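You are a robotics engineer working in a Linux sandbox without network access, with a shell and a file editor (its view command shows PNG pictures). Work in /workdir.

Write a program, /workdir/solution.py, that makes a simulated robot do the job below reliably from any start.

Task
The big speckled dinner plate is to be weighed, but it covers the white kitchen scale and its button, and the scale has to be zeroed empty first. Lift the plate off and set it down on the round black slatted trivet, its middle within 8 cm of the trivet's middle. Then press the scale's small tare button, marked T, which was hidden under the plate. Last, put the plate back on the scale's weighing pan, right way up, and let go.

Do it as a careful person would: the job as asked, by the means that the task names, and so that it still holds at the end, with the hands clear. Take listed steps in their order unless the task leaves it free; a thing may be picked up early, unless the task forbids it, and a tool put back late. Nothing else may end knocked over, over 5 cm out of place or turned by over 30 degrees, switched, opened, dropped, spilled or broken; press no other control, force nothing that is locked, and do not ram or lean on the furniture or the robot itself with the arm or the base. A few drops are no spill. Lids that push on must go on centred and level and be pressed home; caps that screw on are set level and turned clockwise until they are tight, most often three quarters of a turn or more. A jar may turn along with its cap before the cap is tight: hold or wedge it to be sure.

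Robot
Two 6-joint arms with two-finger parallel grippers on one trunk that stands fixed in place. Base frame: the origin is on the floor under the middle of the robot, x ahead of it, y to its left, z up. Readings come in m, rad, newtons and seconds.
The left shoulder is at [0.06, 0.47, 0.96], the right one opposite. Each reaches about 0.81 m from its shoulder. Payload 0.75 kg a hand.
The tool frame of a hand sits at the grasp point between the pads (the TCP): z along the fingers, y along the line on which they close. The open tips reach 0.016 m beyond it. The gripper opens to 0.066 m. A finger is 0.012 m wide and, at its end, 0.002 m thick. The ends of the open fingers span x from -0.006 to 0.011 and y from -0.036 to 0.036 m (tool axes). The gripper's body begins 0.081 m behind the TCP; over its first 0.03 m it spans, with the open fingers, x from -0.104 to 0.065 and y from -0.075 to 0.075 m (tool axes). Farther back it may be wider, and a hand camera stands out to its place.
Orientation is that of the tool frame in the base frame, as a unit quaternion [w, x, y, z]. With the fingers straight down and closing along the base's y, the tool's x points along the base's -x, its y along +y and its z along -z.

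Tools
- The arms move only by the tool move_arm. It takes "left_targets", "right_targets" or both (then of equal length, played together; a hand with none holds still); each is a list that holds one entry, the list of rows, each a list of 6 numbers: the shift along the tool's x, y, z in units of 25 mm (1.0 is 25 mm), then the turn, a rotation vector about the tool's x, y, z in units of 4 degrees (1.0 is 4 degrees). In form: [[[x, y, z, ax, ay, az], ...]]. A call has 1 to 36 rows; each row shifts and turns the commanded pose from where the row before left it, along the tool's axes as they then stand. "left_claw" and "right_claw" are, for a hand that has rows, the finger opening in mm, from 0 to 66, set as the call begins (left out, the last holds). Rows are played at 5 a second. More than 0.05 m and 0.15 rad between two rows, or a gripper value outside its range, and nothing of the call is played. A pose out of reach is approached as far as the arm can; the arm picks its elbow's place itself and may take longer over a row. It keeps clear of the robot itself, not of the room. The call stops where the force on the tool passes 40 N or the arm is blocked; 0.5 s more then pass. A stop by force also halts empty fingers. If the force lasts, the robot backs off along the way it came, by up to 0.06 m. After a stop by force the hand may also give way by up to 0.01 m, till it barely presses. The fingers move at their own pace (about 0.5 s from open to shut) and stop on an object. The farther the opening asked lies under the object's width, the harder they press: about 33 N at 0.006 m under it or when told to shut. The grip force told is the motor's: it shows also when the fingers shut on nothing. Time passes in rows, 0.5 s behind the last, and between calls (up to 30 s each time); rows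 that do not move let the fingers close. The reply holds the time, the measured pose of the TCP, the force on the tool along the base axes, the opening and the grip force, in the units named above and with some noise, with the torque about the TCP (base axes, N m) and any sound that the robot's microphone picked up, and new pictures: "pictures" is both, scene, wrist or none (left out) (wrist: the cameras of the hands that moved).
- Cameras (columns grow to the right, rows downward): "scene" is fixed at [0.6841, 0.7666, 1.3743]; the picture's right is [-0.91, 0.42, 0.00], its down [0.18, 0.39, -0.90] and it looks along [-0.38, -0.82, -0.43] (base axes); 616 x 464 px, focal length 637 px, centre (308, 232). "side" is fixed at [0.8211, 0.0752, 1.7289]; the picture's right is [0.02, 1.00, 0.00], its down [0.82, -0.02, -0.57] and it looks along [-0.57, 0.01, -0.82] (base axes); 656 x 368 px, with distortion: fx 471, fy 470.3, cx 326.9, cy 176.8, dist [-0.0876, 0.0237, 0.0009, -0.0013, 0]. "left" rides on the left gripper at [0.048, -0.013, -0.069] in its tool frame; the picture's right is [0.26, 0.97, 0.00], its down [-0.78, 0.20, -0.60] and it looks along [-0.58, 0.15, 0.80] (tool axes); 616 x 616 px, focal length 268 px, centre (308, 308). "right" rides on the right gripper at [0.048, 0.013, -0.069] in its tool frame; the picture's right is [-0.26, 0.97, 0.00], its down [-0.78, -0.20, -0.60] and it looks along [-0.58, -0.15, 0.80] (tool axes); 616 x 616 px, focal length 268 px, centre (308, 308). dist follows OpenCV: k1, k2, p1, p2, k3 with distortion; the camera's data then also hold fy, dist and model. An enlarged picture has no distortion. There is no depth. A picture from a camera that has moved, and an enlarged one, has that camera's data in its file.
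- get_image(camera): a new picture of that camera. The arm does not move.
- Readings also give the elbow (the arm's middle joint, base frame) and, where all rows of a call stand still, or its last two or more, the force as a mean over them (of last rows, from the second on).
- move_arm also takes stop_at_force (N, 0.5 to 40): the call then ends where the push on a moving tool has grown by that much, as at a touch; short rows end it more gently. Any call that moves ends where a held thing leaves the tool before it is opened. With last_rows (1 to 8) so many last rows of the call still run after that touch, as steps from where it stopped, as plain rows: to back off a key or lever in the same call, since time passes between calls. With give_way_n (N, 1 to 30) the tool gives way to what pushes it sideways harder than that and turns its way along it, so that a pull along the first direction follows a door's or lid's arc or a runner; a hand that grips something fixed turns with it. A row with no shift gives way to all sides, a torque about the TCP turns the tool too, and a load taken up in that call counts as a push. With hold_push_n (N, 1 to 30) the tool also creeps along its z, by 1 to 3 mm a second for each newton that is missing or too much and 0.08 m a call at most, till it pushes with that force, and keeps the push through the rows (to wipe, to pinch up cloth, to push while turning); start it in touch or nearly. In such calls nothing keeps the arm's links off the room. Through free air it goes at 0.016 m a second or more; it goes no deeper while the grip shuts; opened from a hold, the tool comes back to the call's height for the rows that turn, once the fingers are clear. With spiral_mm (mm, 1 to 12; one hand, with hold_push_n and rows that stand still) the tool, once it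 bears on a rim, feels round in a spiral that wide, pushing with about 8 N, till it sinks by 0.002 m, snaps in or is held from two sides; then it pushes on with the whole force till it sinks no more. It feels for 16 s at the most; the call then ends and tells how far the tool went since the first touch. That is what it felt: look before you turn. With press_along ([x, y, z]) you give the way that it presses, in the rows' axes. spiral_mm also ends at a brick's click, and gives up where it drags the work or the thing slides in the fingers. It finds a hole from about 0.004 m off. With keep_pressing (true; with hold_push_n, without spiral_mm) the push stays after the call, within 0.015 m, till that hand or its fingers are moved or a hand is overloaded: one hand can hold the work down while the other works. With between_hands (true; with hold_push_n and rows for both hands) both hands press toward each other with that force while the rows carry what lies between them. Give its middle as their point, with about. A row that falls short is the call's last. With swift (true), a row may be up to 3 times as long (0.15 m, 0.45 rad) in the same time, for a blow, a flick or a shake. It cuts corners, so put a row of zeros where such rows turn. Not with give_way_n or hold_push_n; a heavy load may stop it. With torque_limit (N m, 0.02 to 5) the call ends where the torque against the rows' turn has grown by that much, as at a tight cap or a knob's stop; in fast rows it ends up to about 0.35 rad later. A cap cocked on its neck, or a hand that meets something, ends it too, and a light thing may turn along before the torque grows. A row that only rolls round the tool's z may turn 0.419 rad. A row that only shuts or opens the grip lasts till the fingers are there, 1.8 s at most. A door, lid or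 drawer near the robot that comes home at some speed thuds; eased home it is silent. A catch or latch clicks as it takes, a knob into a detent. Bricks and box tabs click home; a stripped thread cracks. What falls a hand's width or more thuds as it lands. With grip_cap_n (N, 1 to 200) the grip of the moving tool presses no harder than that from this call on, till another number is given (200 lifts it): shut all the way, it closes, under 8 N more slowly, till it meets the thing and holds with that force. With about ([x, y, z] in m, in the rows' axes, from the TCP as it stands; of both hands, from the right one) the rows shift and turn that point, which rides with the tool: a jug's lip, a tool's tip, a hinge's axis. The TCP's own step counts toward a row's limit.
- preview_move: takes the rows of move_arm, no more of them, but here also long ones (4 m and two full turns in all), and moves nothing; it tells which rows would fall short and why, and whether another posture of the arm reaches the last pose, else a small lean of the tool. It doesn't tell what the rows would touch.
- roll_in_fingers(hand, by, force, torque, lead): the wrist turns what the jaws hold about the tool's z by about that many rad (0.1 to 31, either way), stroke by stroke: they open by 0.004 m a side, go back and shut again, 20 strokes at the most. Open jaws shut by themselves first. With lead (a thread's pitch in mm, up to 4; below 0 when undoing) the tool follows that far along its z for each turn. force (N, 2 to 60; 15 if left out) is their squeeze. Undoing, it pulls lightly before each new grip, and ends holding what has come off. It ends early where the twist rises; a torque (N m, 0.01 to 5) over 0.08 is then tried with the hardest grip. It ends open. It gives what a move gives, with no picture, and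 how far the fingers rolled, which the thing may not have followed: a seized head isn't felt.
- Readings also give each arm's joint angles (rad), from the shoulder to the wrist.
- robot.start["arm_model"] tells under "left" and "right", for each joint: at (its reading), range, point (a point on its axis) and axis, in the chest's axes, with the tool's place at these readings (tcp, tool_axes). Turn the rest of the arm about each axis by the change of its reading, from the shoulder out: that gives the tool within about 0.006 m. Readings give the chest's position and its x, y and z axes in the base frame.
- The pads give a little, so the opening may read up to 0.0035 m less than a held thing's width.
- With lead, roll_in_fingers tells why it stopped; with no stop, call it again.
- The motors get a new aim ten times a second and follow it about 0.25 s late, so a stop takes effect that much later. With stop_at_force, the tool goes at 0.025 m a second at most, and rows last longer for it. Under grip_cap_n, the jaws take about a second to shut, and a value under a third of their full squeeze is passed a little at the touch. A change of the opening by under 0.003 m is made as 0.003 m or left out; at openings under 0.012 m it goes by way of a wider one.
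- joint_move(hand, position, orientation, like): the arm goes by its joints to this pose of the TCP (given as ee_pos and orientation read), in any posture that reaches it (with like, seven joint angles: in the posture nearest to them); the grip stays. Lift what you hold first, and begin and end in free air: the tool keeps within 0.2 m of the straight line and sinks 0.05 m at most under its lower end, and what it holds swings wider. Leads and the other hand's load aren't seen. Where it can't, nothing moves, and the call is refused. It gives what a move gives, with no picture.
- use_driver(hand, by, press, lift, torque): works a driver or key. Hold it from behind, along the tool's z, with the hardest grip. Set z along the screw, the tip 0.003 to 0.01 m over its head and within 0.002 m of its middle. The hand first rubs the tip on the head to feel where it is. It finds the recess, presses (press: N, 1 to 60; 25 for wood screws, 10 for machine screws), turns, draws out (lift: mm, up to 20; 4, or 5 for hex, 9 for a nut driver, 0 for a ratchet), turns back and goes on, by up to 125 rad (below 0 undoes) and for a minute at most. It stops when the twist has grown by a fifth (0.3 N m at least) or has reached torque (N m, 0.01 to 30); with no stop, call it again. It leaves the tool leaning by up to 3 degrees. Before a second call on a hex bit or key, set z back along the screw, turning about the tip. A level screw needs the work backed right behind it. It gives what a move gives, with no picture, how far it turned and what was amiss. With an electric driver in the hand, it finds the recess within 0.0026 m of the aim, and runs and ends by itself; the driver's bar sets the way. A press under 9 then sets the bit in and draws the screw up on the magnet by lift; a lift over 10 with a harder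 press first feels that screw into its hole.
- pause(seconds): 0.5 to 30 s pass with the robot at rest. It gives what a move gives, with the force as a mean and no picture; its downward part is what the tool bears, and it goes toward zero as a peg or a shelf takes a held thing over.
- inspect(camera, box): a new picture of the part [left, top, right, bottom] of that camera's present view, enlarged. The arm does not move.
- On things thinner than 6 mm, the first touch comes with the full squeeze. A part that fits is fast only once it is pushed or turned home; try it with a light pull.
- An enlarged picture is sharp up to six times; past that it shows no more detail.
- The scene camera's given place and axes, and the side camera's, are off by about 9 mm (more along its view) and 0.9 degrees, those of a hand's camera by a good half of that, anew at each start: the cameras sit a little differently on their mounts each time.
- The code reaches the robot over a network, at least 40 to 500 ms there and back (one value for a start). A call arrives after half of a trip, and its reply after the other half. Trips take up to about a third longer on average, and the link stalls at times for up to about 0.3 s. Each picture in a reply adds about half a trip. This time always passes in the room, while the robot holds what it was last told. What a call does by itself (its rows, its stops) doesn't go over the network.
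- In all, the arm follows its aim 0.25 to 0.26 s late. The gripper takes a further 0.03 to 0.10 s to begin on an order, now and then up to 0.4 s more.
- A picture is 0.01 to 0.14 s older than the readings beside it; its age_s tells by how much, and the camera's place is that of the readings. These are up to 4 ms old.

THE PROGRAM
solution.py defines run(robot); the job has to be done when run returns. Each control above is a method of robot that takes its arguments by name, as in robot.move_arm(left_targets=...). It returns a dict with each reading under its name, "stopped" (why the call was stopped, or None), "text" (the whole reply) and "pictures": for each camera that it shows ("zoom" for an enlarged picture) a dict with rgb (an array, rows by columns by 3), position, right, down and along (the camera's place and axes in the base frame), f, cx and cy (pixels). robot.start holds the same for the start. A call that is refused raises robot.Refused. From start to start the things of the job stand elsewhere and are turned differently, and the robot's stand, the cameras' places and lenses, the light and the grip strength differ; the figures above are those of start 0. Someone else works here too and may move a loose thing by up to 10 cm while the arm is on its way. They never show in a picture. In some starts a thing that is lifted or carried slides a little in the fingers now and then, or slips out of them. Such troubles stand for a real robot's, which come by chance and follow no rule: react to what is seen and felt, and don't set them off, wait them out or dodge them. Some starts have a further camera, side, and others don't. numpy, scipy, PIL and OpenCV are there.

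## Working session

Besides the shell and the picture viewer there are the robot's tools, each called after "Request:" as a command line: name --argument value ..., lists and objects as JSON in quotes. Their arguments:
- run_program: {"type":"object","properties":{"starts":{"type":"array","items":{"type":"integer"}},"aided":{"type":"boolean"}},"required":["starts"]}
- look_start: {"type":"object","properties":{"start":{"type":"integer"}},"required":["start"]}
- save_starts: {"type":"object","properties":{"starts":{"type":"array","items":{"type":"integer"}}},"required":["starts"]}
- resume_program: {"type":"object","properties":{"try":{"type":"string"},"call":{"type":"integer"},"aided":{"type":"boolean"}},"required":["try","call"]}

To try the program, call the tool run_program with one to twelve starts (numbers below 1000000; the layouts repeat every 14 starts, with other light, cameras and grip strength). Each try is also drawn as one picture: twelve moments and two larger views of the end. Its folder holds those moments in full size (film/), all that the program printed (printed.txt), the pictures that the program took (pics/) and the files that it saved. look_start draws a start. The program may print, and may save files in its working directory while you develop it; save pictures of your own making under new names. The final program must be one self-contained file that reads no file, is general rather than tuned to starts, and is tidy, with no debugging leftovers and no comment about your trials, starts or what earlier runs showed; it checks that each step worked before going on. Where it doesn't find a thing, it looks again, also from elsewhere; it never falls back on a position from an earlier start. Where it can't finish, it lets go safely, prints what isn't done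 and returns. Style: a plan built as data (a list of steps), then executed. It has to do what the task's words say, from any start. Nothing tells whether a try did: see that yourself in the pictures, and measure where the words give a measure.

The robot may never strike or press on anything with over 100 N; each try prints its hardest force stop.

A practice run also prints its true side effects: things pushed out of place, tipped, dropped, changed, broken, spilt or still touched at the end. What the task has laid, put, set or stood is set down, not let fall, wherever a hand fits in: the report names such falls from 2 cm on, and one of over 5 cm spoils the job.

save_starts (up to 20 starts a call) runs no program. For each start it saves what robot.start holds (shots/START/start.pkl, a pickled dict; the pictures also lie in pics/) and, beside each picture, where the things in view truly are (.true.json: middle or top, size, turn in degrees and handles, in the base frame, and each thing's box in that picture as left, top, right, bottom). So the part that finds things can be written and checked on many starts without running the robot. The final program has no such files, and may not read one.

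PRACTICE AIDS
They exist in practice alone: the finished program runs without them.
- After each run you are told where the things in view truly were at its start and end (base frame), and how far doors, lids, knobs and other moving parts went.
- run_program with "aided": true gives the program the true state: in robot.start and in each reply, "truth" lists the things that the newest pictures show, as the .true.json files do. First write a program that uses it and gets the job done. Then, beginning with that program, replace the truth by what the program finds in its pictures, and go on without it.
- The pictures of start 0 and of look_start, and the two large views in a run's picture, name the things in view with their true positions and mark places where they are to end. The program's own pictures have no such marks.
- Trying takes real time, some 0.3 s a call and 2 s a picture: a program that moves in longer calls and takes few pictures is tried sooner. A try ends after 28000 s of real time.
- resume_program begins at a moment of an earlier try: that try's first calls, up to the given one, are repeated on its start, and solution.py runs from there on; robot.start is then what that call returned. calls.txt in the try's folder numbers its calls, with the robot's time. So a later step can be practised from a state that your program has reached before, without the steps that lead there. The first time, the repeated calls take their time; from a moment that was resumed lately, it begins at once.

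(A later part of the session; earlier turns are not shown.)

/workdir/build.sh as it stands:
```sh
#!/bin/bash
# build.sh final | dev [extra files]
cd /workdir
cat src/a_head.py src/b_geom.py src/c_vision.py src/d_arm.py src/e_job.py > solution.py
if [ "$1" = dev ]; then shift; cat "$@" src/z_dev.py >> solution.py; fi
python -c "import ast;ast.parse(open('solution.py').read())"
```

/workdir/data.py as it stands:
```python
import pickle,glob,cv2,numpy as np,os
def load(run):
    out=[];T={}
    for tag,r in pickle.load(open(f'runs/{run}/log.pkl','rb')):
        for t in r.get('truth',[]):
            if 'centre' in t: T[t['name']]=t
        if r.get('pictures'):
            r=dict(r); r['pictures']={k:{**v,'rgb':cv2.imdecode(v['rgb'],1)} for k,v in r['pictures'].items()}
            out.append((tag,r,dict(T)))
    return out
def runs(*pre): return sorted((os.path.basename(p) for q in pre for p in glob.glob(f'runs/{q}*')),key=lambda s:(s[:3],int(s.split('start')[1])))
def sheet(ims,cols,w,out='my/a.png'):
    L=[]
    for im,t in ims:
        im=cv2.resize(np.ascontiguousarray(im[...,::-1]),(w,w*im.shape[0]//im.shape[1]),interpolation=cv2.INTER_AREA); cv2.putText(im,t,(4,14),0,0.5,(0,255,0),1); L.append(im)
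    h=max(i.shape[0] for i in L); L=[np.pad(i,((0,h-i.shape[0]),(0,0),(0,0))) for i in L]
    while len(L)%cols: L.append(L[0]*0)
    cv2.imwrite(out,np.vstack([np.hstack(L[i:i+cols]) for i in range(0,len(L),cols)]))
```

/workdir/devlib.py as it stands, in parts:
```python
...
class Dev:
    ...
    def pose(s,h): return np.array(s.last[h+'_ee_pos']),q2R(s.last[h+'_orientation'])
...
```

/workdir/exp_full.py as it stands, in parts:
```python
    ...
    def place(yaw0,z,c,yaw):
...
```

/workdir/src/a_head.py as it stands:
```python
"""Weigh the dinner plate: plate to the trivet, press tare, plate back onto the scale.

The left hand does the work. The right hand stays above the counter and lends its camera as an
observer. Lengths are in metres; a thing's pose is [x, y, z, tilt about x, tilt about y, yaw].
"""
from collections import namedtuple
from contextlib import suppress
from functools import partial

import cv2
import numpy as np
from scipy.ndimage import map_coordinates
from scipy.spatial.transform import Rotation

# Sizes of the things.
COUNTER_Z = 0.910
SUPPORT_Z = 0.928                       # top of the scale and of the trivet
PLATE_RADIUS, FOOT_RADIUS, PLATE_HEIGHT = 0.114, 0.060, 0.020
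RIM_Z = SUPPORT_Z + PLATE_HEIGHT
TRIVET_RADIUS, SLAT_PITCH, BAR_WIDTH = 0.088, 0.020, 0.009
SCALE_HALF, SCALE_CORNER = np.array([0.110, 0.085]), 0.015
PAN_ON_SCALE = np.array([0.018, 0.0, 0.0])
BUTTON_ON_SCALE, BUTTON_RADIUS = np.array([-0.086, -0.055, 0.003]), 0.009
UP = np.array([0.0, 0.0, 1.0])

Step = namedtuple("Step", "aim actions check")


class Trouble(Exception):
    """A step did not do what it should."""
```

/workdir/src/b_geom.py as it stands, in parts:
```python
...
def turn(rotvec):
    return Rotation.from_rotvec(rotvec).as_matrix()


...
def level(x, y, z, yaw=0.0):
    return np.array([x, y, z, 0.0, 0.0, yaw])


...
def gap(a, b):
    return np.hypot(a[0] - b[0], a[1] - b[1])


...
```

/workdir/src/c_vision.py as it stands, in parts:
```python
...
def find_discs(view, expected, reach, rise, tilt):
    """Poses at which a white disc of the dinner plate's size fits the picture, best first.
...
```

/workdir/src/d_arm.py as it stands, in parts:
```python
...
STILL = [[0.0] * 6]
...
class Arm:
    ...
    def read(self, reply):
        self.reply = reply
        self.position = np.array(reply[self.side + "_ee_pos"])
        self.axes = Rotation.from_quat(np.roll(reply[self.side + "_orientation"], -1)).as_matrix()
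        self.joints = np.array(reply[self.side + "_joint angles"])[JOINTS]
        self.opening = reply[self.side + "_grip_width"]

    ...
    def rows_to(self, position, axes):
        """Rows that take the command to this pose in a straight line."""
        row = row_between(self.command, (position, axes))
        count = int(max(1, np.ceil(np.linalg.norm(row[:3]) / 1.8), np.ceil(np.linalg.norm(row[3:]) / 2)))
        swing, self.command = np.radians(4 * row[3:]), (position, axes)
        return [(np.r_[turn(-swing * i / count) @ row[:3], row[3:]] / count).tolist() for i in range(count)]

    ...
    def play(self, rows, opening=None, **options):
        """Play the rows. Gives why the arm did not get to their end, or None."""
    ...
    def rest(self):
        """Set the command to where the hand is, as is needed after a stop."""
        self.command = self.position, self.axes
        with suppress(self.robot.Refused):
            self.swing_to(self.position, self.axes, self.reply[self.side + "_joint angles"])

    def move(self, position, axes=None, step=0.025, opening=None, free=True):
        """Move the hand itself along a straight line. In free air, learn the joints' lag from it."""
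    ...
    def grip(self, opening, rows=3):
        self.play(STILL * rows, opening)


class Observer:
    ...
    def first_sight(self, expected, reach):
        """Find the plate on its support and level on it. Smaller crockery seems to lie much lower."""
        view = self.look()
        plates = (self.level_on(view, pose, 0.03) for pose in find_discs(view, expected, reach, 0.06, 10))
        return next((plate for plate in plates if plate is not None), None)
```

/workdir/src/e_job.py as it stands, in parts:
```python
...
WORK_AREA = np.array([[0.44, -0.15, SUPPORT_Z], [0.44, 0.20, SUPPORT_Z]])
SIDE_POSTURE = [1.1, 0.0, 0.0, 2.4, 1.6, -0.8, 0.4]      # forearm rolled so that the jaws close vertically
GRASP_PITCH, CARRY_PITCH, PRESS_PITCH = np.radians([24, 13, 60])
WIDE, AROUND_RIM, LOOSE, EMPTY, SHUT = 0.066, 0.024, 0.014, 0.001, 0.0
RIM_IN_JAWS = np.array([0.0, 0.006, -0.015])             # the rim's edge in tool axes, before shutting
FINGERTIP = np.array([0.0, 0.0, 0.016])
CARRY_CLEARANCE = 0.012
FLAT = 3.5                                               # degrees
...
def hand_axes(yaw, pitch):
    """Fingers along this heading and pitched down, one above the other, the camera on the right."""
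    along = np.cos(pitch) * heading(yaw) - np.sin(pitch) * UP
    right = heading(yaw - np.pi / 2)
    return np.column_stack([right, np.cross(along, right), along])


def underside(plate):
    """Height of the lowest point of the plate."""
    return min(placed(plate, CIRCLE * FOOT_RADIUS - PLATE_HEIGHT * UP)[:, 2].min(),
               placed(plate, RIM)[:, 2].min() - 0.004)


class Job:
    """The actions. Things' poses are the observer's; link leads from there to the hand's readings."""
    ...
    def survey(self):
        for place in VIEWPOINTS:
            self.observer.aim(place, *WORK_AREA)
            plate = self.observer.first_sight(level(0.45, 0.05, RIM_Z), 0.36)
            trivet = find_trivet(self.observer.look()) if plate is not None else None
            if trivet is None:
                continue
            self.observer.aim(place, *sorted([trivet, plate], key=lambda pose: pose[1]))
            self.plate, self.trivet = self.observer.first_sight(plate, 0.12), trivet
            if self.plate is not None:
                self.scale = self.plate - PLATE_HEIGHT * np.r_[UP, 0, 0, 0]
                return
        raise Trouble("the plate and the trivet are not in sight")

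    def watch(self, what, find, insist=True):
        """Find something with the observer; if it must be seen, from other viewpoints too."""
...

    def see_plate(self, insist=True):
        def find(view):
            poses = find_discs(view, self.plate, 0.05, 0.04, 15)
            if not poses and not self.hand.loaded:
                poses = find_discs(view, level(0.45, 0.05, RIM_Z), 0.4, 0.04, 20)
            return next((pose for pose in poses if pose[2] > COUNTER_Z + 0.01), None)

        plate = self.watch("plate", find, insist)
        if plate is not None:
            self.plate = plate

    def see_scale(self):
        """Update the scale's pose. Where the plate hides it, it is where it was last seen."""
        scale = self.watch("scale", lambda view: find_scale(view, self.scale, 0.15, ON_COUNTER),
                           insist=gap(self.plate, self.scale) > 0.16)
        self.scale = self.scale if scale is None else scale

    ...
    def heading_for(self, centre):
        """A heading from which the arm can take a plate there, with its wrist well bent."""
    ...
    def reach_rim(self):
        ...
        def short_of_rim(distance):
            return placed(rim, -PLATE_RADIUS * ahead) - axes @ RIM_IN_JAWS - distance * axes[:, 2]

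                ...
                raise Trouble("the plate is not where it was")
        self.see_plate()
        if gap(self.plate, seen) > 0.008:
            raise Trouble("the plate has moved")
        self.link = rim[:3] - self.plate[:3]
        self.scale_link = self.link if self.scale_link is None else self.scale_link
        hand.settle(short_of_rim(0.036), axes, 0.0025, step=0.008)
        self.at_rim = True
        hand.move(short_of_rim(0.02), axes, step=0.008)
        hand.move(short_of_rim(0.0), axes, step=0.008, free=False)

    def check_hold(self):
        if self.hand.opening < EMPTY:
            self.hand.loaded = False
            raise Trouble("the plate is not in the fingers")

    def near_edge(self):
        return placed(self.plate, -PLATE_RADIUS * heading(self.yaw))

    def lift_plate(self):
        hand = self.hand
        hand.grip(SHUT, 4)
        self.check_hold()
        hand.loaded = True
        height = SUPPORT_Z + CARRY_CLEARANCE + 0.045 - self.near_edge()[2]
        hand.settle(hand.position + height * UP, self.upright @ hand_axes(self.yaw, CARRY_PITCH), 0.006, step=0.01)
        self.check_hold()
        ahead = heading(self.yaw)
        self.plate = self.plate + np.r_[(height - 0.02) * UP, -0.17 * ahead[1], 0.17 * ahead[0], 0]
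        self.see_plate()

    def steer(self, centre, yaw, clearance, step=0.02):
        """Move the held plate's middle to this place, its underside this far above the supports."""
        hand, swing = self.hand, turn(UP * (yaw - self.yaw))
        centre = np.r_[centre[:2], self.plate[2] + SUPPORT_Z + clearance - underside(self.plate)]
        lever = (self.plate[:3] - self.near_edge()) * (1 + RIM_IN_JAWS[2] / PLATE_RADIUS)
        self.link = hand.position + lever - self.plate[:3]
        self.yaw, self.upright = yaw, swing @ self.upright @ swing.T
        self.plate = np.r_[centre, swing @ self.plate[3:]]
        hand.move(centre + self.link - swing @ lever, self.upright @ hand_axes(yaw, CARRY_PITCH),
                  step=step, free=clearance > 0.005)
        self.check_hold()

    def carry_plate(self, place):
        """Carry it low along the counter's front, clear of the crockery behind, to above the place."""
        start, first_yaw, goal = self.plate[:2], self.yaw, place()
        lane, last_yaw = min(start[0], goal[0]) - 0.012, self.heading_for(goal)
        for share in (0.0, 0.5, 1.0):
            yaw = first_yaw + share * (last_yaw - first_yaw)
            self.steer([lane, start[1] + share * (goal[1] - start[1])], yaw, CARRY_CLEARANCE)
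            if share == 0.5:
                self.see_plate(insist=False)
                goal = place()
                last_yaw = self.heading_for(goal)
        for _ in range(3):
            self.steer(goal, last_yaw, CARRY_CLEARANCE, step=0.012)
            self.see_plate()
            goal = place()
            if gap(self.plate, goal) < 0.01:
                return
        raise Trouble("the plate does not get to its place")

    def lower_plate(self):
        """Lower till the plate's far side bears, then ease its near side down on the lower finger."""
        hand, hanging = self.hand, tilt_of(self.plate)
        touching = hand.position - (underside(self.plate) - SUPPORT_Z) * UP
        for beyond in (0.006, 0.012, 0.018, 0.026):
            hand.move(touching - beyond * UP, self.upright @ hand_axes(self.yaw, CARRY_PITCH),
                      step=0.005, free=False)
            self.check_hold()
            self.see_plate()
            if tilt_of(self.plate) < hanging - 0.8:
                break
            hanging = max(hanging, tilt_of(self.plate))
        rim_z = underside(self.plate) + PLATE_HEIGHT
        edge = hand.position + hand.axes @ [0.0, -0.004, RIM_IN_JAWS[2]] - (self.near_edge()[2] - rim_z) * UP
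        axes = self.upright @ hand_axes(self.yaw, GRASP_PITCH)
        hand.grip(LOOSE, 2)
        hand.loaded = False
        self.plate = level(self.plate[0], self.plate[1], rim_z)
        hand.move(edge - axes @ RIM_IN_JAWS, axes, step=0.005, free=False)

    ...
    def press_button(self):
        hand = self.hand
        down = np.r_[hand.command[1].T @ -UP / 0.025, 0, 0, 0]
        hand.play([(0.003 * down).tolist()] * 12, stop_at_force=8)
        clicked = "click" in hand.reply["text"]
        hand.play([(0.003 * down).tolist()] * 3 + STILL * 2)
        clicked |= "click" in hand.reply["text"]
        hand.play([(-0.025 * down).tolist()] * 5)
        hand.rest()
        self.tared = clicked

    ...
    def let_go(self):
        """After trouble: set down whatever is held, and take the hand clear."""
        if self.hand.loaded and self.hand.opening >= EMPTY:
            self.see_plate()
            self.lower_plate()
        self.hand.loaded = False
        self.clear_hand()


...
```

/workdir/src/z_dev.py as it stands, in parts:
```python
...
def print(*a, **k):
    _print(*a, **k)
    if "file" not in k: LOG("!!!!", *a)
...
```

```bash
cd /workdir && grep -h 'press_button l' runs/01[2346]*/dev.txt | grep -o 'w=[0-9.-]*' | sort | uniq -c | tr '\n' ' '; python - <<'EOF'
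p='src/e_job.py'; s=open(p).read()
old=s[s.index('    def carry_plate('):s.index('    def lower_plate(')]
new='''    def carry_plate(self, place):
        """Carry it low along the counter's front, clear of the crockery behind, to above the place.

        It goes in short stages, since the plate may slide in the fingers and the place may be moved.
        """
        for _ in range(14):
            goal = place()
            if gap(self.plate, goal) < 0.007:
                return
            across = goal[1] - self.plate[1]
            share = 1 / (abs(across) // 0.1 + 1)
            lane = goal[0] if abs(across) < 0.04 else min(goal[0], self.scale[0] - 0.03)
            self.steer([lane, self.plate[1] + share * across], self.yaw + share * (self.heading_for(goal) - self.yaw))
            self.see_plate()
        raise Trouble("the plate does not get to its place")

'''
s=s.replace(old,new)
old=s[s.index('    def steer('):s.index('    def carry_plate(')]
new='''    def steer(self, centre, yaw):
        """Move the held plate's middle to this place, its underside a little above the supports."""
        hand, swing = self.hand, turn(UP * (yaw - self.yaw))
        centre = np.r_[centre, self.plate[2] + SUPPORT_Z + CARRY_CLEARANCE - underside(self.plate)]
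        lever = (self.plate[:3] - self.near_edge()) * (1 + RIM_IN_JAWS[2] / PLATE_RADIUS)
        self.link = hand.position + lever - self.plate[:3]
        self.yaw, self.upright = yaw, swing @ self.upright @ swing.T
        self.plate = np.r_[centre, swing @ self.plate[3:]]
        hand.move(centre + self.link - swing @ lever, self.upright @ hand_axes(yaw, CARRY_PITCH), step=0.016)
        self.check_hold()

'''
s=s.replace(old,new)
old=s[s.index('    def check_hold('):s.index('    def near_edge(')]
new='''    def holds_plate(self):
        """The thin rim barely parts the jaws, so they count as empty only if the plate lies on something."""
        if self.hand.opening < EMPTY:
            self.see_plate()
            self.hand.loaded = underside(self.plate) > SUPPORT_Z + 0.008
        return self.hand.loaded

    def check_hold(self):
        if not self.holds_plate():
            raise Trouble("the plate is not in the fingers")

'''
s=s.replace(old,new)
s=s.replace('''        self.check_hold()
        hand.loaded = True
''','''        hand.loaded = True
        self.check_hold()
''')
s=s.replace('''        if self.hand.loaded and self.hand.opening >= EMPTY:
            self.see_plate()
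            self.lower_plate()
        self.hand.loaded = False
''','''        if self.hand.loaded:
            self.hand.grip(SHUT, 2)
            if self.holds_plate():
                self.see_plate()
                self.lower_plate()
''')
old=s[s.index('    def see_plate('):s.index('    def see_scale(')]
new='''    def see_plate(self):
        def find(view):
            poses = find_discs(view, self.plate, 0.05, 0.04, 15) or find_discs(view, ANYWHERE, 0.4, 0.04, 22)
            return next((pose for pose in poses if pose[2] > COUNTER_Z + 0.01), None)

        self.plate = self.watch("plate", find)

'''
s=s.replace(old,new)
s=s.replace("first_sight(level(0.45, 0.05, RIM_Z), 0.36)","first_sight(ANYWHERE, 0.36)")
s=s.replace("SIDE_POSTURE =","ANYWHERE = level(0.45, 0.05, RIM_Z)                      # middle of a search over the whole counter\nSIDE_POSTURE =",1)
s=s.replace("CARRY_CLEARANCE = 0.012","CARRY_CLEARANCE = 0.017").replace("0.014, 0.001, 0.0","0.014, 0.0006, 0.0")
s=s.replace("stop_at_force=8)","stop_at_force=12)").replace("hand.play([(0.003 * down).tolist()] * 12,","hand.play([(0.003 * down).tolist()] * 14,")
s=s.replace("hand.play([(0.003 * down).tolist()] * 3 + STILL * 2)","hand.play([(0.003 * down).tolist()] * 4 + STILL * 2)")
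s=s.replace('''        hand.move(short_of_rim(0.02), axes, step=0.008)
        hand.move(short_of_rim(0.0), axes, step=0.008, free=False)
''','''        lowest = short_of_rim(0.0)[2] + COUNTER_Z + PLATE_HEIGHT - self.near_edge()[2]     # fingertip on the counter
        for distance in (0.02, 0.0):
            hand.move(np.maximum(short_of_rim(distance), [-1, -1, lowest]), axes, step=0.008, free=distance > 0)
''')
open(p,'w').write(s)
open('src/x_drop.py','w').write('''

_steer = Job.steer
_count = [0]
def _dropping(self, centre, yaw):
    _steer(self, centre, yaw)
    _count[0] += 1
    when = 1 + int(abs(self.hand.robot.start["left_ft_force"][0] * 10 + self.hand.robot.start["left_ee_pos"][0] * 1e4)) % 6
    if _count[0] == when:
        print("DROP at steer", when)
        h = self.hand; keep = h.lags[True].copy()
        h.play(h.rows_to(h.command[0] - 0.05 * h.command[1][:, 2], h.command[1]) + STILL * 2, 0.03)
        h.play(STILL * 3, 0.0)
        h.rest()
        raise Trouble("the left arm stopped: the thing left the fingers")
Job.steer = _dropping
''')
EOF
./build.sh dev src/x_drop.py
```

```text
    184 w=0.0 
```

Request:
run_program --starts '[1014,38,26,27,28,31,32,35]' --aided true

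```text
start 1014: the program ran to its end; ended at 91 s after 90 calls; force stops 3, the hardest at 40 N; side effects: dinner plate broken; picture: runs/017_start1014/film.png
truly, at the start (base frame, m): dinner plate middle [0.399, 0.055, 0.939], turned -90.0 degrees; trivet top [0.395, -0.168, 0.928], turned 14.0 degrees; kitchen scale tare button middle [0.335, 0.0, 0.929], slid to -0.0 (shut 0.0, open 0.002); kitchen scale pan top [0.439, 0.055, 0.928], turned -90.0 degrees; trivet middle [0.395, -0.168, 0.919], turned 14.0 degrees; kitchen scale middle [0.421, 0.055, 0.919], turned -90.0 degrees; sauce bowl middle [0.615, -0.115, 0.944], turned -90.0 degrees; serving plate middle [0.63, 0.125, 0.92], turned -90.0 degrees
truly, at the end (base frame, m): dinner plate middle [8.043, -37.446, -60.007], turned -114.0 degrees; trivet top [0.395, -0.168, 0.928], turned 14.0 degrees; kitchen scale tare button middle [0.338, -0.002, 0.929], slid to -0.0 (shut 0.0, open 0.002); kitchen scale pan top [0.443, 0.051, 0.928], turned -91.0 degrees; kitchen scale middle [0.425, 0.052, 0.919], turned -91.0 degrees; serving plate middle [0.634, 0.125, 0.92], turned -89.0 degrees; teaspoon middle [0.64, 0.295, 0.917], turned -10.0 degrees; trivet middle [0.395, -0.168, 0.919], turned 14.0 degrees; garlic bulb middle [0.6, 0.435, 0.947], turned -70.0 degrees; sauce bowl middle [0.615, -0.115, 0.944], turned -90.0 degrees; steel oil pot middle [0.767, 0.028, 0.945], turned -90.0 degrees; ginger root middle [0.69, 0.445, 0.932], turned -80.0 degrees; plastic board middle [0.645, 0.51, 0.915], turned -88.0 degrees; chilli middle [0.595, 0.57, 0.931], turned -95.0 degrees
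truly, parts that move: kitchen scale tare button slides from 0 (shut) to 2 (open) mm: -0 at the start, -0 to -0 on the way, -0 at the end; right pan cupboard door turns from 0 (shut) to 108 (open) degrees: 0 at the start, 0 to 0 on the way, 0 at the end
DROP at steer 3
While trying to set the plate down on the trivet: the left arm stopped: the thing left the fingers
After trying to set the plate down on the trivet: the left arm stopped: stopped in row 5 (left hand): the held thing left the tool; the commanded pose is now the measured one
While trying to set the plate down on the trivet: the left arm stopped: stopped in row 6 (left hand): the force on the tool passed its limit at 40 N (the readings are from after the stop); the commanded pose is now the measured one
While trying to set the plate down on the trivet: the left arm stopped: stopped in row 4 (left hand): the force on the tool passed its limit at 40 N (the readings are from after the stop); the commanded pose is now the measured one
While trying to set the plate down on the trivet: the left arm stopped: stopped in row 7 (left hand): the force on the tool passed its limit at 40 N (the readings are from after the stop); the commanded pose is now the measured one
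While trying to set the plate down on the trivet: the plate is not where it was
Not done: set the plate down on the trivet; press the tare button; put the plate back on the pan

start 38: the program ran to its end; ended at 139 s after 102 calls; force stops 0; side effects: none; picture: runs/017_start38/film.png
truly, at the start (base frame, m): dinner plate middle [0.399, 0.205, 0.939], turned -90.0 degrees; trivet top [0.343, -0.052, 0.928], turned -93.0 degrees; kitchen scale tare button middle [0.335, 0.15, 0.929], slid to -0.0 (shut 0.0, open 0.002); kitchen scale pan top [0.439, 0.205, 0.928], turned -90.0 degrees; kitchen scale middle [0.421, 0.205, 0.919], turned -90.0 degrees; serving plate middle [0.63, 0.275, 0.92], turned -90.0 degrees; trivet middle [0.343, -0.052, 0.919], turned -93.0 degrees; chilli seed bowl middle [0.59, -0.5, 0.929], turned -90.0 degrees; sauce bowl middle [0.615, 0.035, 0.944], turned -90.0 degrees; front left burner knob middle [0.472, -0.772, 0.954], turned to 0.0 degrees (shut 0.0, open 170.0); tablespoon middle [0.575, -0.335, 0.919], turned 82.0 degrees; teaspoon middle [0.64, 0.445, 0.917], turned -10.0 degrees; steel skimmer middle [0.558, -0.815, 1.103], turned -142.0 degrees; steel kadai middle [0.622, -0.76, 1.076], turned -89.0 degrees
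truly, at the end (base frame, m): dinner plate middle [0.434, 0.202, 0.939], turned -84.0 degrees; trivet top [0.343, -0.052, 0.928], turned -93.0 degrees; kitchen scale tare button middle [0.335, 0.15, 0.929], slid to -0.0 (shut 0.0, open 0.002); kitchen scale pan top [0.439, 0.205, 0.928], turned -90.0 degrees; kitchen scale middle [0.421, 0.205, 0.919], turned -90.0 degrees; trivet middle [0.343, -0.052, 0.919], turned -93.0 degrees; serving plate middle [0.63, 0.275, 0.92], turned -90.0 degrees; sauce bowl middle [0.615, 0.035, 0.944], turned -90.0 degrees; tablespoon middle [0.575, -0.335, 0.919], turned 82.0 degrees
truly, parts that move: kitchen scale tare button slides from 0 (shut) to 2 (open) mm: -0 at the start, -0 to 2 on the way, -0 at the end; front left burner knob turns from 0 (shut) to 170 (open) degrees: 0 at the start, 0 to 0 on the way, 0 at the end; right pan cupboard door turns from 0 (shut) to 108 (open) degrees: 0 at the start, 0 to 0 on the way, 0 at the end; top drawer unit drawer slides from 0 (shut) to 475 (open) mm: 0 at the start, 0 to 0 on the way, 0 at the end
DROP at steer 3
While trying to set the plate down on the trivet: the left arm stopped: the thing left the fingers
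Done: the plate is back on the zeroed scale.

start 26: the program ran to its end; ended at 153 s after 153 calls; force stops 0; side effects: none; picture: runs/017_start26/film.png
truly, at the start (base frame, m): dinner plate middle [0.499, 0.205, 0.939], turned -90.0 degrees; trivet top [0.48, -0.214, 0.928], turned -70.0 degrees; kitchen scale pan top [0.539, 0.205, 0.928], turned -90.0 degrees; kitchen scale middle [0.521, 0.205, 0.919], turned -90.0 degrees; trivet middle [0.48, -0.214, 0.919], turned -70.0 degrees
truly, at the end (base frame, m): dinner plate middle [0.533, 0.203, 0.939], turned -87.0 degrees; trivet top [0.48, -0.214, 0.928], turned -70.0 degrees; kitchen scale tare button middle [0.435, 0.15, 0.929], slid to -0.0 (shut 0.0, open 0.002); kitchen scale pan top [0.539, 0.205, 0.928], turned -90.0 degrees; kitchen scale middle [0.521, 0.205, 0.919], turned -90.0 degrees; trivet middle [0.48, -0.214, 0.919], turned -70.0 degrees; serving plate middle [0.73, 0.275, 0.92], turned -90.0 degrees; sauce bowl middle [0.715, 0.035, 0.944], turned -90.0 degrees
truly, parts that move: kitchen scale tare button slides from 0 (shut) to 2 (open) mm: -0 at the start, -0 to 2 on the way, -0 at the end; right pan cupboard door turns from 0 (shut) to 108 (open) degrees: 0 at the start, 0 to 0 on the way, 0 at the end; top drawer unit drawer slides from 0 (shut) to 475 (open) mm: 0 at the start, 0 to 0 on the way, 0 at the end; second drawer unit drawer slides from 0 (shut) to 475 (open) mm: 0 at the start, 0 to 0 on the way, 0 at the end
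DROP at steer 2
While trying to set the plate down on the trivet: the left arm stopped: the thing left the fingers
While trying to set the plate down on the trivet: the plate is not where it was
Done: the plate is back on the zeroed scale.

start 27: the program ran to its end; ended at 164 s after 136 calls; force stops 0; side effects: none; picture: runs/017_start27/film.png
truly, at the start (base frame, m): dinner plate middle [0.449, 0.205, 0.939], turned -90.0 degrees; trivet top [0.429, -0.111, 0.928], turned -174.0 degrees; kitchen scale pan top [0.489, 0.205, 0.928], turned -90.0 degrees; kitchen scale middle [0.471, 0.205, 0.919], turned -90.0 degrees; trivet middle [0.429, -0.111, 0.919], turned -174.0 degrees; serving plate middle [0.68, 0.275, 0.92], turned -90.0 degrees; sauce bowl middle [0.665, 0.035, 0.944], turned -90.0 degrees
truly, at the end (base frame, m): dinner plate middle [0.483, 0.2, 0.939], turned -80.0 degrees; trivet top [0.429, -0.111, 0.928], turned -174.0 degrees; kitchen scale tare button middle [0.385, 0.15, 0.929], slid to -0.0 (shut 0.0, open 0.002); kitchen scale pan top [0.489, 0.205, 0.928], turned -90.0 degrees; kitchen scale middle [0.471, 0.205, 0.919], turned -90.0 degrees; trivet middle [0.429, -0.111, 0.919], turned -174.0 degrees; serving plate middle [0.68, 0.275, 0.92], turned -90.0 degrees; sauce bowl middle [0.665, 0.035, 0.944], turned -90.0 degrees; tablespoon middle [0.625, -0.335, 0.919], turned 82.0 degrees
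truly, parts that move: kitchen scale tare button slides from 0 (shut) to 2 (open) mm: -0 at the start, -0 to 2 on the way, -0 at the end; right pan cupboard door turns from 0 (shut) to 108 (open) degrees: 0 at the start, 0 to 0 on the way, 0 at the end; top drawer unit drawer slides from 0 (shut) to 475 (open) mm: 0 at the start, 0 to 0 on the way, 0 at the end; second drawer unit drawer slides from 0 (shut) to 475 (open) mm: 0 at the start, 0 to 0 on the way, 0 at the end
DROP at steer 6
While trying to put the plate back on the pan: the left arm stopped: the thing left the fingers
Done: the plate is back on the zeroed scale.

start 28: the program ran to its end; ended at 87 s after 88 calls; force stops 3, the hardest at 40 N; side effects: dinner plate broken; dinner plate was dropped, not set down; picture: runs/017_start28/film.png
truly, at the start (base frame, m): dinner plate middle [0.449, 0.255, 0.939], turned -90.0 degrees; trivet top [0.446, -0.076, 0.928], turned -36.0 degrees; kitchen scale pan top [0.489, 0.255, 0.928], turned -90.0 degrees; kitchen scale middle [0.471, 0.255, 0.919], turned -90.0 degrees; igniter button middle [0.54, -0.657, 0.951], slid to -0.0 (shut 0.0, open 0.006); front left burner knob middle [0.522, -0.722, 0.954], turned to 0.0 degrees (shut 0.0, open 170.0); trivet middle [0.446, -0.076, 0.919], turned -36.0 degrees; chilli seed bowl middle [0.64, -0.45, 0.929], turned -90.0 degrees; steel skimmer middle [0.608, -0.765, 1.103], turned -142.0 degrees
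truly, at the end (base frame, m): dinner plate middle [8.108, -37.25, -59.994], turned -115.0 degrees; trivet top [0.446, -0.079, 0.928], turned -34.0 degrees; kitchen scale tare button middle [0.385, 0.2, 0.929], slid to -0.0 (shut 0.0, open 0.002); kitchen scale pan top [0.489, 0.255, 0.928], turned -90.0 degrees; kitchen scale middle [0.471, 0.255, 0.919], turned -90.0 degrees; serving plate middle [0.68, 0.325, 0.92], turned -90.0 degrees; sauce bowl middle [0.665, 0.085, 0.944], turned -90.0 degrees; teaspoon middle [0.69, 0.495, 0.917], turned -10.0 degrees; steel oil pot middle [0.817, 0.228, 0.945], turned -90.0 degrees; trivet middle [0.446, -0.079, 0.919], turned -34.0 degrees; onion piece middle [0.852, 0.122, 0.918], turned -120.0 degrees; garlic bulb middle [0.65, 0.635, 0.947], turned -70.0 degrees; onion piece middle [0.846, 0.091, 0.925], turned 127.0 degrees; onion piece middle [0.846, 0.091, 0.918], turned 152.0 degrees; onion dish middle [0.865, 0.095, 0.926], turned -90.0 degrees; onion piece middle [0.889, 0.12, 0.918], turned 167.0 degrees
truly, parts that move: igniter button slides from 0 (shut) to 6 (open) mm: -0 at the start, -0 to -0 on the way, -0 at the end; front left burner knob turns from 0 (shut) to 170 (open) degrees: 0 at the start, 0 to 0 on the way, 0 at the end; kitchen scale tare button slides from 0 (shut) to 2 (open) mm: -0 at the start, -0 to -0 on the way, -0 at the end; right pan cupboard door turns from 0 (shut) to 108 (open) degrees: 0 at the start, 0 to 0 on the way, 0 at the end
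DROP at steer 3
While trying to set the plate down on the trivet: the left arm stopped: the thing left the fingers
After trying to set the plate down on the trivet: the left arm stopped: stopped in row 5 (left hand): the held thing left the tool; the commanded pose is now the measured one
While trying to set the plate down on the trivet: the hand does not see the plate
While trying to set the plate down on the trivet: the left arm stopped: stopped in row 4 (left hand): the force on the tool passed its limit at 40 N (the readings are from after the stop); the commanded pose is now the measured one
While trying to set the plate down on the trivet: the left arm stopped: stopped in row 4 (left hand): the force on the tool passed its limit at 40 N (the readings are from after the stop); the commanded pose is now the measured one
While trying to set the plate down on the trivet: the left arm stopped: stopped in row 4 (left hand): the force on the tool passed its limit at 40 N (the readings are from after the stop); the commanded pose is now the measured one
Not done: set the plate down on the trivet; press the tare button; put the plate back on the pan

start 31: the program ran to its end; ended at 132 s after 108 calls; force stops 0; side effects: none; picture: runs/017_start31/film.png
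truly, at the start (base frame, m): dinner plate middle [0.499, 0.155, 0.939], turned -90.0 degrees; trivet top [0.481, -0.085, 0.928], turned -122.0 degrees; kitchen scale tare button middle [0.435, 0.1, 0.929], slid to -0.0 (shut 0.0, open 0.002); kitchen scale pan top [0.539, 0.155, 0.928], turned -90.0 degrees; trivet middle [0.481, -0.085, 0.919], turned -122.0 degrees; kitchen scale middle [0.521, 0.155, 0.919], turned -90.0 degrees
truly, at the end (base frame, m): dinner plate middle [0.531, 0.154, 0.939], turned -87.0 degrees; trivet top [0.481, -0.085, 0.928], turned -122.0 degrees; kitchen scale tare button middle [0.435, 0.1, 0.929], slid to -0.0 (shut 0.0, open 0.002); kitchen scale pan top [0.539, 0.155, 0.928], turned -90.0 degrees; kitchen scale middle [0.521, 0.155, 0.919], turned -90.0 degrees; trivet middle [0.481, -0.085, 0.919], turned -122.0 degrees; serving plate middle [0.73, 0.225, 0.92], turned -90.0 degrees; sauce bowl middle [0.715, -0.015, 0.944], turned -90.0 degrees
truly, parts that move: kitchen scale tare button slides from 0 (shut) to 2 (open) mm: -0 at the start, -0 to 2 on the way, -0 at the end; right pan cupboard door turns from 0 (shut) to 108 (open) degrees: 0 at the start, 0 to 0 on the way, 0 at the end; top drawer unit drawer slides from 0 (shut) to 475 (open) mm: 0 at the start, 0 to 0 on the way, 0 at the end
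DROP at steer 3
While trying to set the plate down on the trivet: the left arm stopped: the thing left the fingers
Done: the plate is back on the zeroed scale.

start 32: the program ran to its end; ended at 239 s after 172 calls; force stops 0; side effects: none; picture: runs/017_start32/film.png
truly, at the start (base frame, m): dinner plate middle [0.399, 0.255, 0.939], turned -90.0 degrees; trivet top [0.356, 0.033, 0.928], turned 63.0 degrees; kitchen scale tare button middle [0.335, 0.2, 0.929], slid to -0.0 (shut 0.0, open 0.002); kitchen scale pan top [0.439, 0.255, 0.928], turned -90.0 degrees; kitchen scale middle [0.421, 0.255, 0.919], turned -90.0 degrees; igniter button middle [0.49, -0.657, 0.951], slid to -0.0 (shut 0.0, open 0.006); serving plate middle [0.63, 0.325, 0.92], turned -90.0 degrees; front left burner knob middle [0.472, -0.722, 0.954], turned to 0.0 degrees (shut 0.0, open 170.0); chilli seed bowl middle [0.59, -0.45, 0.929], turned -90.0 degrees; trivet middle [0.356, 0.033, 0.919], turned 63.0 degrees; steel skimmer middle [0.558, -0.765, 1.103], turned -142.0 degrees; teaspoon middle [0.64, 0.495, 0.917], turned -10.0 degrees; steel kadai middle [0.622, -0.71, 1.076], turned -89.0 degrees; garlic bulb middle [0.6, 0.635, 0.947], turned -70.0 degrees; tablespoon middle [0.575, -0.285, 0.919], turned 82.0 degrees; sauce bowl middle [0.615, 0.085, 0.944], turned -90.0 degrees
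truly, at the end (base frame, m): dinner plate middle [0.435, 0.256, 0.939], turned -83.0 degrees; trivet top [0.356, 0.033, 0.928], turned 63.0 degrees; kitchen scale tare button middle [0.335, 0.2, 0.929], slid to -0.0 (shut 0.0, open 0.002); kitchen scale pan top [0.439, 0.255, 0.928], turned -90.0 degrees; kitchen scale middle [0.421, 0.255, 0.919], turned -90.0 degrees; trivet middle [0.356, 0.033, 0.919], turned 63.0 degrees; serving plate middle [0.63, 0.325, 0.92], turned -90.0 degrees; tablespoon middle [0.575, -0.285, 0.919], turned 82.0 degrees; sauce bowl middle [0.615, 0.085, 0.944], turned -90.0 degrees
truly, parts that move: kitchen scale tare button slides from 0 (shut) to 2 (open) mm: -0 at the start, -0 to 2 on the way, -0 at the end; igniter button slides from 0 (shut) to 6 (open) mm: -0 at the start, -0 to -0 on the way, -0 at the end; front left burner knob turns from 0 (shut) to 170 (open) degrees: 0 at the start, 0 to 0 on the way, 0 at the end; right pan cupboard door turns from 0 (shut) to 108 (open) degrees: 0 at the start, 0 to 0 on the way, 0 at the end; top drawer unit drawer slides from 0 (shut) to 475 (open) mm: 0 at the start, 0 to 0 on the way, 0 at the end
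DROP at steer 3
While trying to set the plate down on the trivet: the left arm stopped: the thing left the fingers
After trying to set the plate down on the trivet: the plate is not in the fingers
While trying to press the tare button: the left hand does not get to its place
While trying to put the plate back on the pan: the left hand does not get to its place
Done: the plate is back on the zeroed scale.

start 35: the program ran to its end; ended at 184 s after 138 calls; force stops 0; side effects: none; picture: runs/017_start35/film.png
truly, at the start (base frame, m): dinner plate middle [0.449, 0.205, 0.939], turned -90.0 degrees; trivet top [0.438, -0.067, 0.928], turned 25.0 degrees; kitchen scale pan top [0.489, 0.205, 0.928], turned -90.0 degrees; trivet middle [0.438, -0.067, 0.919], turned 25.0 degrees; kitchen scale middle [0.471, 0.205, 0.919], turned -90.0 degrees; serving plate middle [0.68, 0.275, 0.92], turned -90.0 degrees; sauce bowl middle [0.665, 0.035, 0.944], turned -90.0 degrees
truly, at the end (base frame, m): dinner plate middle [0.485, 0.203, 0.939], turned -92.0 degrees; trivet top [0.438, -0.067, 0.928], turned 25.0 degrees; kitchen scale tare button middle [0.385, 0.15, 0.929], slid to -0.0 (shut 0.0, open 0.002); kitchen scale pan top [0.489, 0.205, 0.928], turned -90.0 degrees; kitchen scale middle [0.471, 0.205, 0.919], turned -90.0 degrees; trivet middle [0.438, -0.067, 0.919], turned 25.0 degrees; serving plate middle [0.68, 0.275, 0.92], turned -90.0 degrees; sauce bowl middle [0.665, 0.035, 0.944], turned -90.0 degrees; tablespoon middle [0.625, -0.335, 0.919], turned 82.0 degrees
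truly, parts that move: kitchen scale tare button slides from 0 (shut) to 2 (open) mm: -0 at the start, -0 to 2 on the way, -0 at the end; right pan cupboard door turns from 0 (shut) to 108 (open) degrees: 0 at the start, 0 to 0 on the way, 0 at the end; top drawer unit drawer slides from 0 (shut) to 475 (open) mm: 0 at the start, 0 to 0 on the way, 0 at the end
DROP at steer 3
While trying to set the plate down on the trivet: the left arm stopped: the thing left the fingers
Done: the plate is back on the zeroed scale.
```

```bash
cd /workdir && python rep.py 017 | cut -c1-900; for r in runs/017*; do echo $r $(grep -A3 DROP $r/dev.txt | grep -o 'plate=([^)]*)' | tail -1); done
```

```text
017_start26 n=153 gf=26 tilt=14 z=0.972 !DROP at steer 2 !While trying to set the plate down on the trivet: the left arm stopped: the thing lef 51:reach_rim:plate[34, -28, -1] 52:reach_rim:plate[11, -9, 0] !While trying to set the plate down on the trivet: the plate is not where it was 78:slid+6
017_start27 n=136 gf=34 tilt=8 z=0.977 45:leave_rim:plate[-4, 2, 0] 84:slid+7 !DROP at steer 6 !While trying to put the plate back on the pan: the left arm stopped: the thing left t
017_start28 n=88 gf=32 tilt=53 z=0.976 !DROP at steer 3 !While trying to set the plate down on the trivet: the left arm stopped: the thing lef 42:let_go>clear:plate[-8, 3, -1] 43:let_go>clear:plate[-9, 3, 2] 44:let_go>clear:plate[-13, 4, 2] 45:let_go>clear:plate[-22, 8, 1] 46:let_go>clear:plate[7775, -37282, -60945] 46:let_go>clear:trivet[0, -3, 0]+2 46:STOP stopped in row 5 (left hand): the held thing left the tool; the commanded pose i !After trying to set the plate down on the trivet: the left arm stopped: stopped in ro !While trying to set the plate down on the trivet: the hand does not see the plate 62:STOP stopped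 in row 4 (left hand): the force on the tool passed its limit at 40 N (th !While trying to set the plate down on the trivet: the left arm stopped: stopped in ro 73:STOP stopped in row 4 (left hand): the force on the tool passed its limit at 40 N (th !While trying to set th
017_start31 n=108 gf=25 tilt=13 z=0.972 !DROP at steer 3 !While trying to set the plate down on the trivet: the left arm stopped: the thing lef
017_start32 n=172 gf=33 tilt=11 z=0.987 !DROP at steer 3 !While trying to set the plate down on the trivet: the left arm stopped: the thing lef !After trying to set the plate down on the trivet: the plate is not in the fingers 46:reach_rim:plate[-2, 2, -8] 74:leave_rim:plate[-5, 4, 1] 76:leave_rim:plate[-3, 3, -2] !While trying to press the tare button: the left hand does not get to its place !While trying to put the plate back on the pan: the left hand does not get to its plac
017_start35 n=138 gf=24 tilt=15 z=0.971 !DROP at steer 3 !While trying to set the plate down on the trivet: the left arm stopped: the thing lef
017_start38 n=102 gf=34 tilt=7 z=0.977 !DROP at steer 3 !While trying to set the plate down on the trivet: the left arm stopped: the thing lef
017_start1014 n=90 gf=33 tilt=132 z=0.977 !DROP at steer 3 !While trying to set the plate down on the trivet: the left arm stopped: the thing lef 41:let_go>clear:plate[-6, 6, 0] 42:let_go>clear:plate[-8, 5, 2] 43:let_go>clear:plate[-12, 8, 1] 44:let_go>clear:plate[-20, 12, 3] 45:let_go>clear:plate[7743, -37315, -60959] 45:STOP stopped in row 5 (left hand): the held thing left the tool; the commanded pose i !After trying to set the plate down on the trivet: the left arm stopped: stopped in ro 54:STOP stopped in row 6 (left hand): the force on the tool passed its limit at 40 N (th !While trying to set the plate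 down on the trivet: the left arm stopped: stopped in ro 64:reach_rim:scale[1, 15, 34]+0 65:reach_rim:scale[3, -18, -34]-1 65:STOP stopped in row 4 (left hand): the force on the tool passed its limit at 40 N (th !While trying to set the plate down on the trivet: the left arm stopped:
runs/017_start1014 plate=([0.346, -0.162, 0.946], 7, -104.0)
runs/017_start26 plate=([0.454, 0.036, 0.922], 2, -106.0)
runs/017_start27 plate=([0.451, 0.049, 0.934], 3, -95.0)
runs/017_start28 plate=([0.385, 0.014, 0.947], 8, -108.0)
runs/017_start31 plate=([0.447, -0.077, 0.948], 9, -111.0)
runs/017_start32 plate=([0.326, 0.035, 0.95], 11, -113.0)
runs/017_start35 plate=([0.385, -0.052, 0.954], 14, -109.0)
runs/017_start38 plate=([0.341, -0.046, 0.939], 0, -115.0)
```

```bash
cd /workdir && ls && cat build.sh && wc -l src/*.py && cat src/a_head.py src/b_geom.py
```

```text
build.sh
calib0.py
data.py
devlib.py
exp.py
exp2.py
exp_full.py
fingerfit.py
jerr.py
jerr2.py
kin.py
lg.sh
m.py
mont.py
my
pics
rep.py
runs
shots
show.py
shown.py
slides.py
solution.py
src
start0
summ.py
t1.py
t10.py
t11.py
t12.py
t2.py
t3.py
t4.py
t5.py
t6.py
t7.py
t8.py
t9.py
t_plate.py
vis0.py
vt.py
#!/bin/bash
# build.sh final | dev [extra files]
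cd /workdir
cat src/a_head.py src/b_geom.py src/c_vision.py src/d_arm.py src/e_job.py > solution.py
if [ "$1" = dev ]; then shift; cat "$@" src/z_dev.py >> solution.py; fi
python -c "import ast;ast.parse(open('solution.py').read())"
   32 src/a_head.py
   57 src/b_geom.py
  186 src/c_vision.py
  168 src/d_arm.py
  348 src/e_job.py
   16 src/x_drop.py
   22 src/x_map.py
   55 src/z_dev.py
  884 total
"""Weigh the dinner plate: plate to the trivet, press tare, plate back onto the scale.

The left hand does the work. The right hand stays above the counter and lends its camera as an
observer. Lengths are in metres; a thing's pose is [x, y, z, tilt about x, tilt about y, yaw].
"""
from collections import namedtuple
from contextlib import suppress
from functools import partial

import cv2
import numpy as np
from scipy.ndimage import map_coordinates
from scipy.spatial.transform import Rotation

# Sizes of the things.
COUNTER_Z = 0.910
SUPPORT_Z = 0.928                       # top of the scale and of the trivet
PLATE_RADIUS, FOOT_RADIUS, PLATE_HEIGHT = 0.114, 0.060, 0.020
RIM_Z = SUPPORT_Z + PLATE_HEIGHT
TRIVET_RADIUS, SLAT_PITCH, BAR_WIDTH = 0.088, 0.020, 0.009
SCALE_HALF, SCALE_CORNER = np.array([0.110, 0.085]), 0.015
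PAN_ON_SCALE = np.array([0.018, 0.0, 0.0])
BUTTON_ON_SCALE, BUTTON_RADIUS = np.array([-0.086, -0.055, 0.003]), 0.009
UP = np.array([0.0, 0.0, 1.0])

Step = namedtuple("Step", "aim actions check")


class Trouble(Exception):
    """A step did not do what it should."""


# ---------------------------------------------------------------- geometry

def unit(v):
    return v / np.linalg.norm(v, axis=-1, keepdims=True)


def turn(rotvec):
    return Rotation.from_rotvec(rotvec).as_matrix()


def rotvec(matrix):
    return Rotation.from_matrix(matrix).as_rotvec()


def heading(yaw):
    return np.array([np.cos(yaw), np.sin(yaw), 0.0])


def placed(pose, points):
    """Points of a thing, given in its own axes, in the base frame."""
    return pose[:3] + points @ (turn([pose[3], pose[4], 0]) @ turn(UP * pose[5])).T


def level(x, y, z, yaw=0.0):
    return np.array([x, y, z, 0.0, 0.0, yaw])


def tilt_of(pose):
    return np.degrees(np.hypot(pose[3], pose[4]))


def gap(a, b):
    return np.hypot(a[0] - b[0], a[1] - b[1])


def span(reach, step):
    return np.arange(-reach, reach + step / 2, step)


def grid(*axes):
    return np.stack(np.meshgrid(*axes, indexing="ij"), -1).reshape(-1, len(axes))


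CIRCLE = np.array([heading(a) for a in np.linspace(0, 2 * np.pi, 120, endpoint=False)])
RIM = CIRCLE * PLATE_RADIUS


def scale_outline():
    half = np.append(SCALE_HALF, 1.0)
    box = CIRCLE / np.max(abs(CIRCLE) / half, axis=1, keepdims=True)
    core = np.clip(box, SCALE_CORNER - half, half - SCALE_CORNER)
    return core + SCALE_CORNER * unit(box - core)


SCALE_OUTLINE = scale_outline()
```

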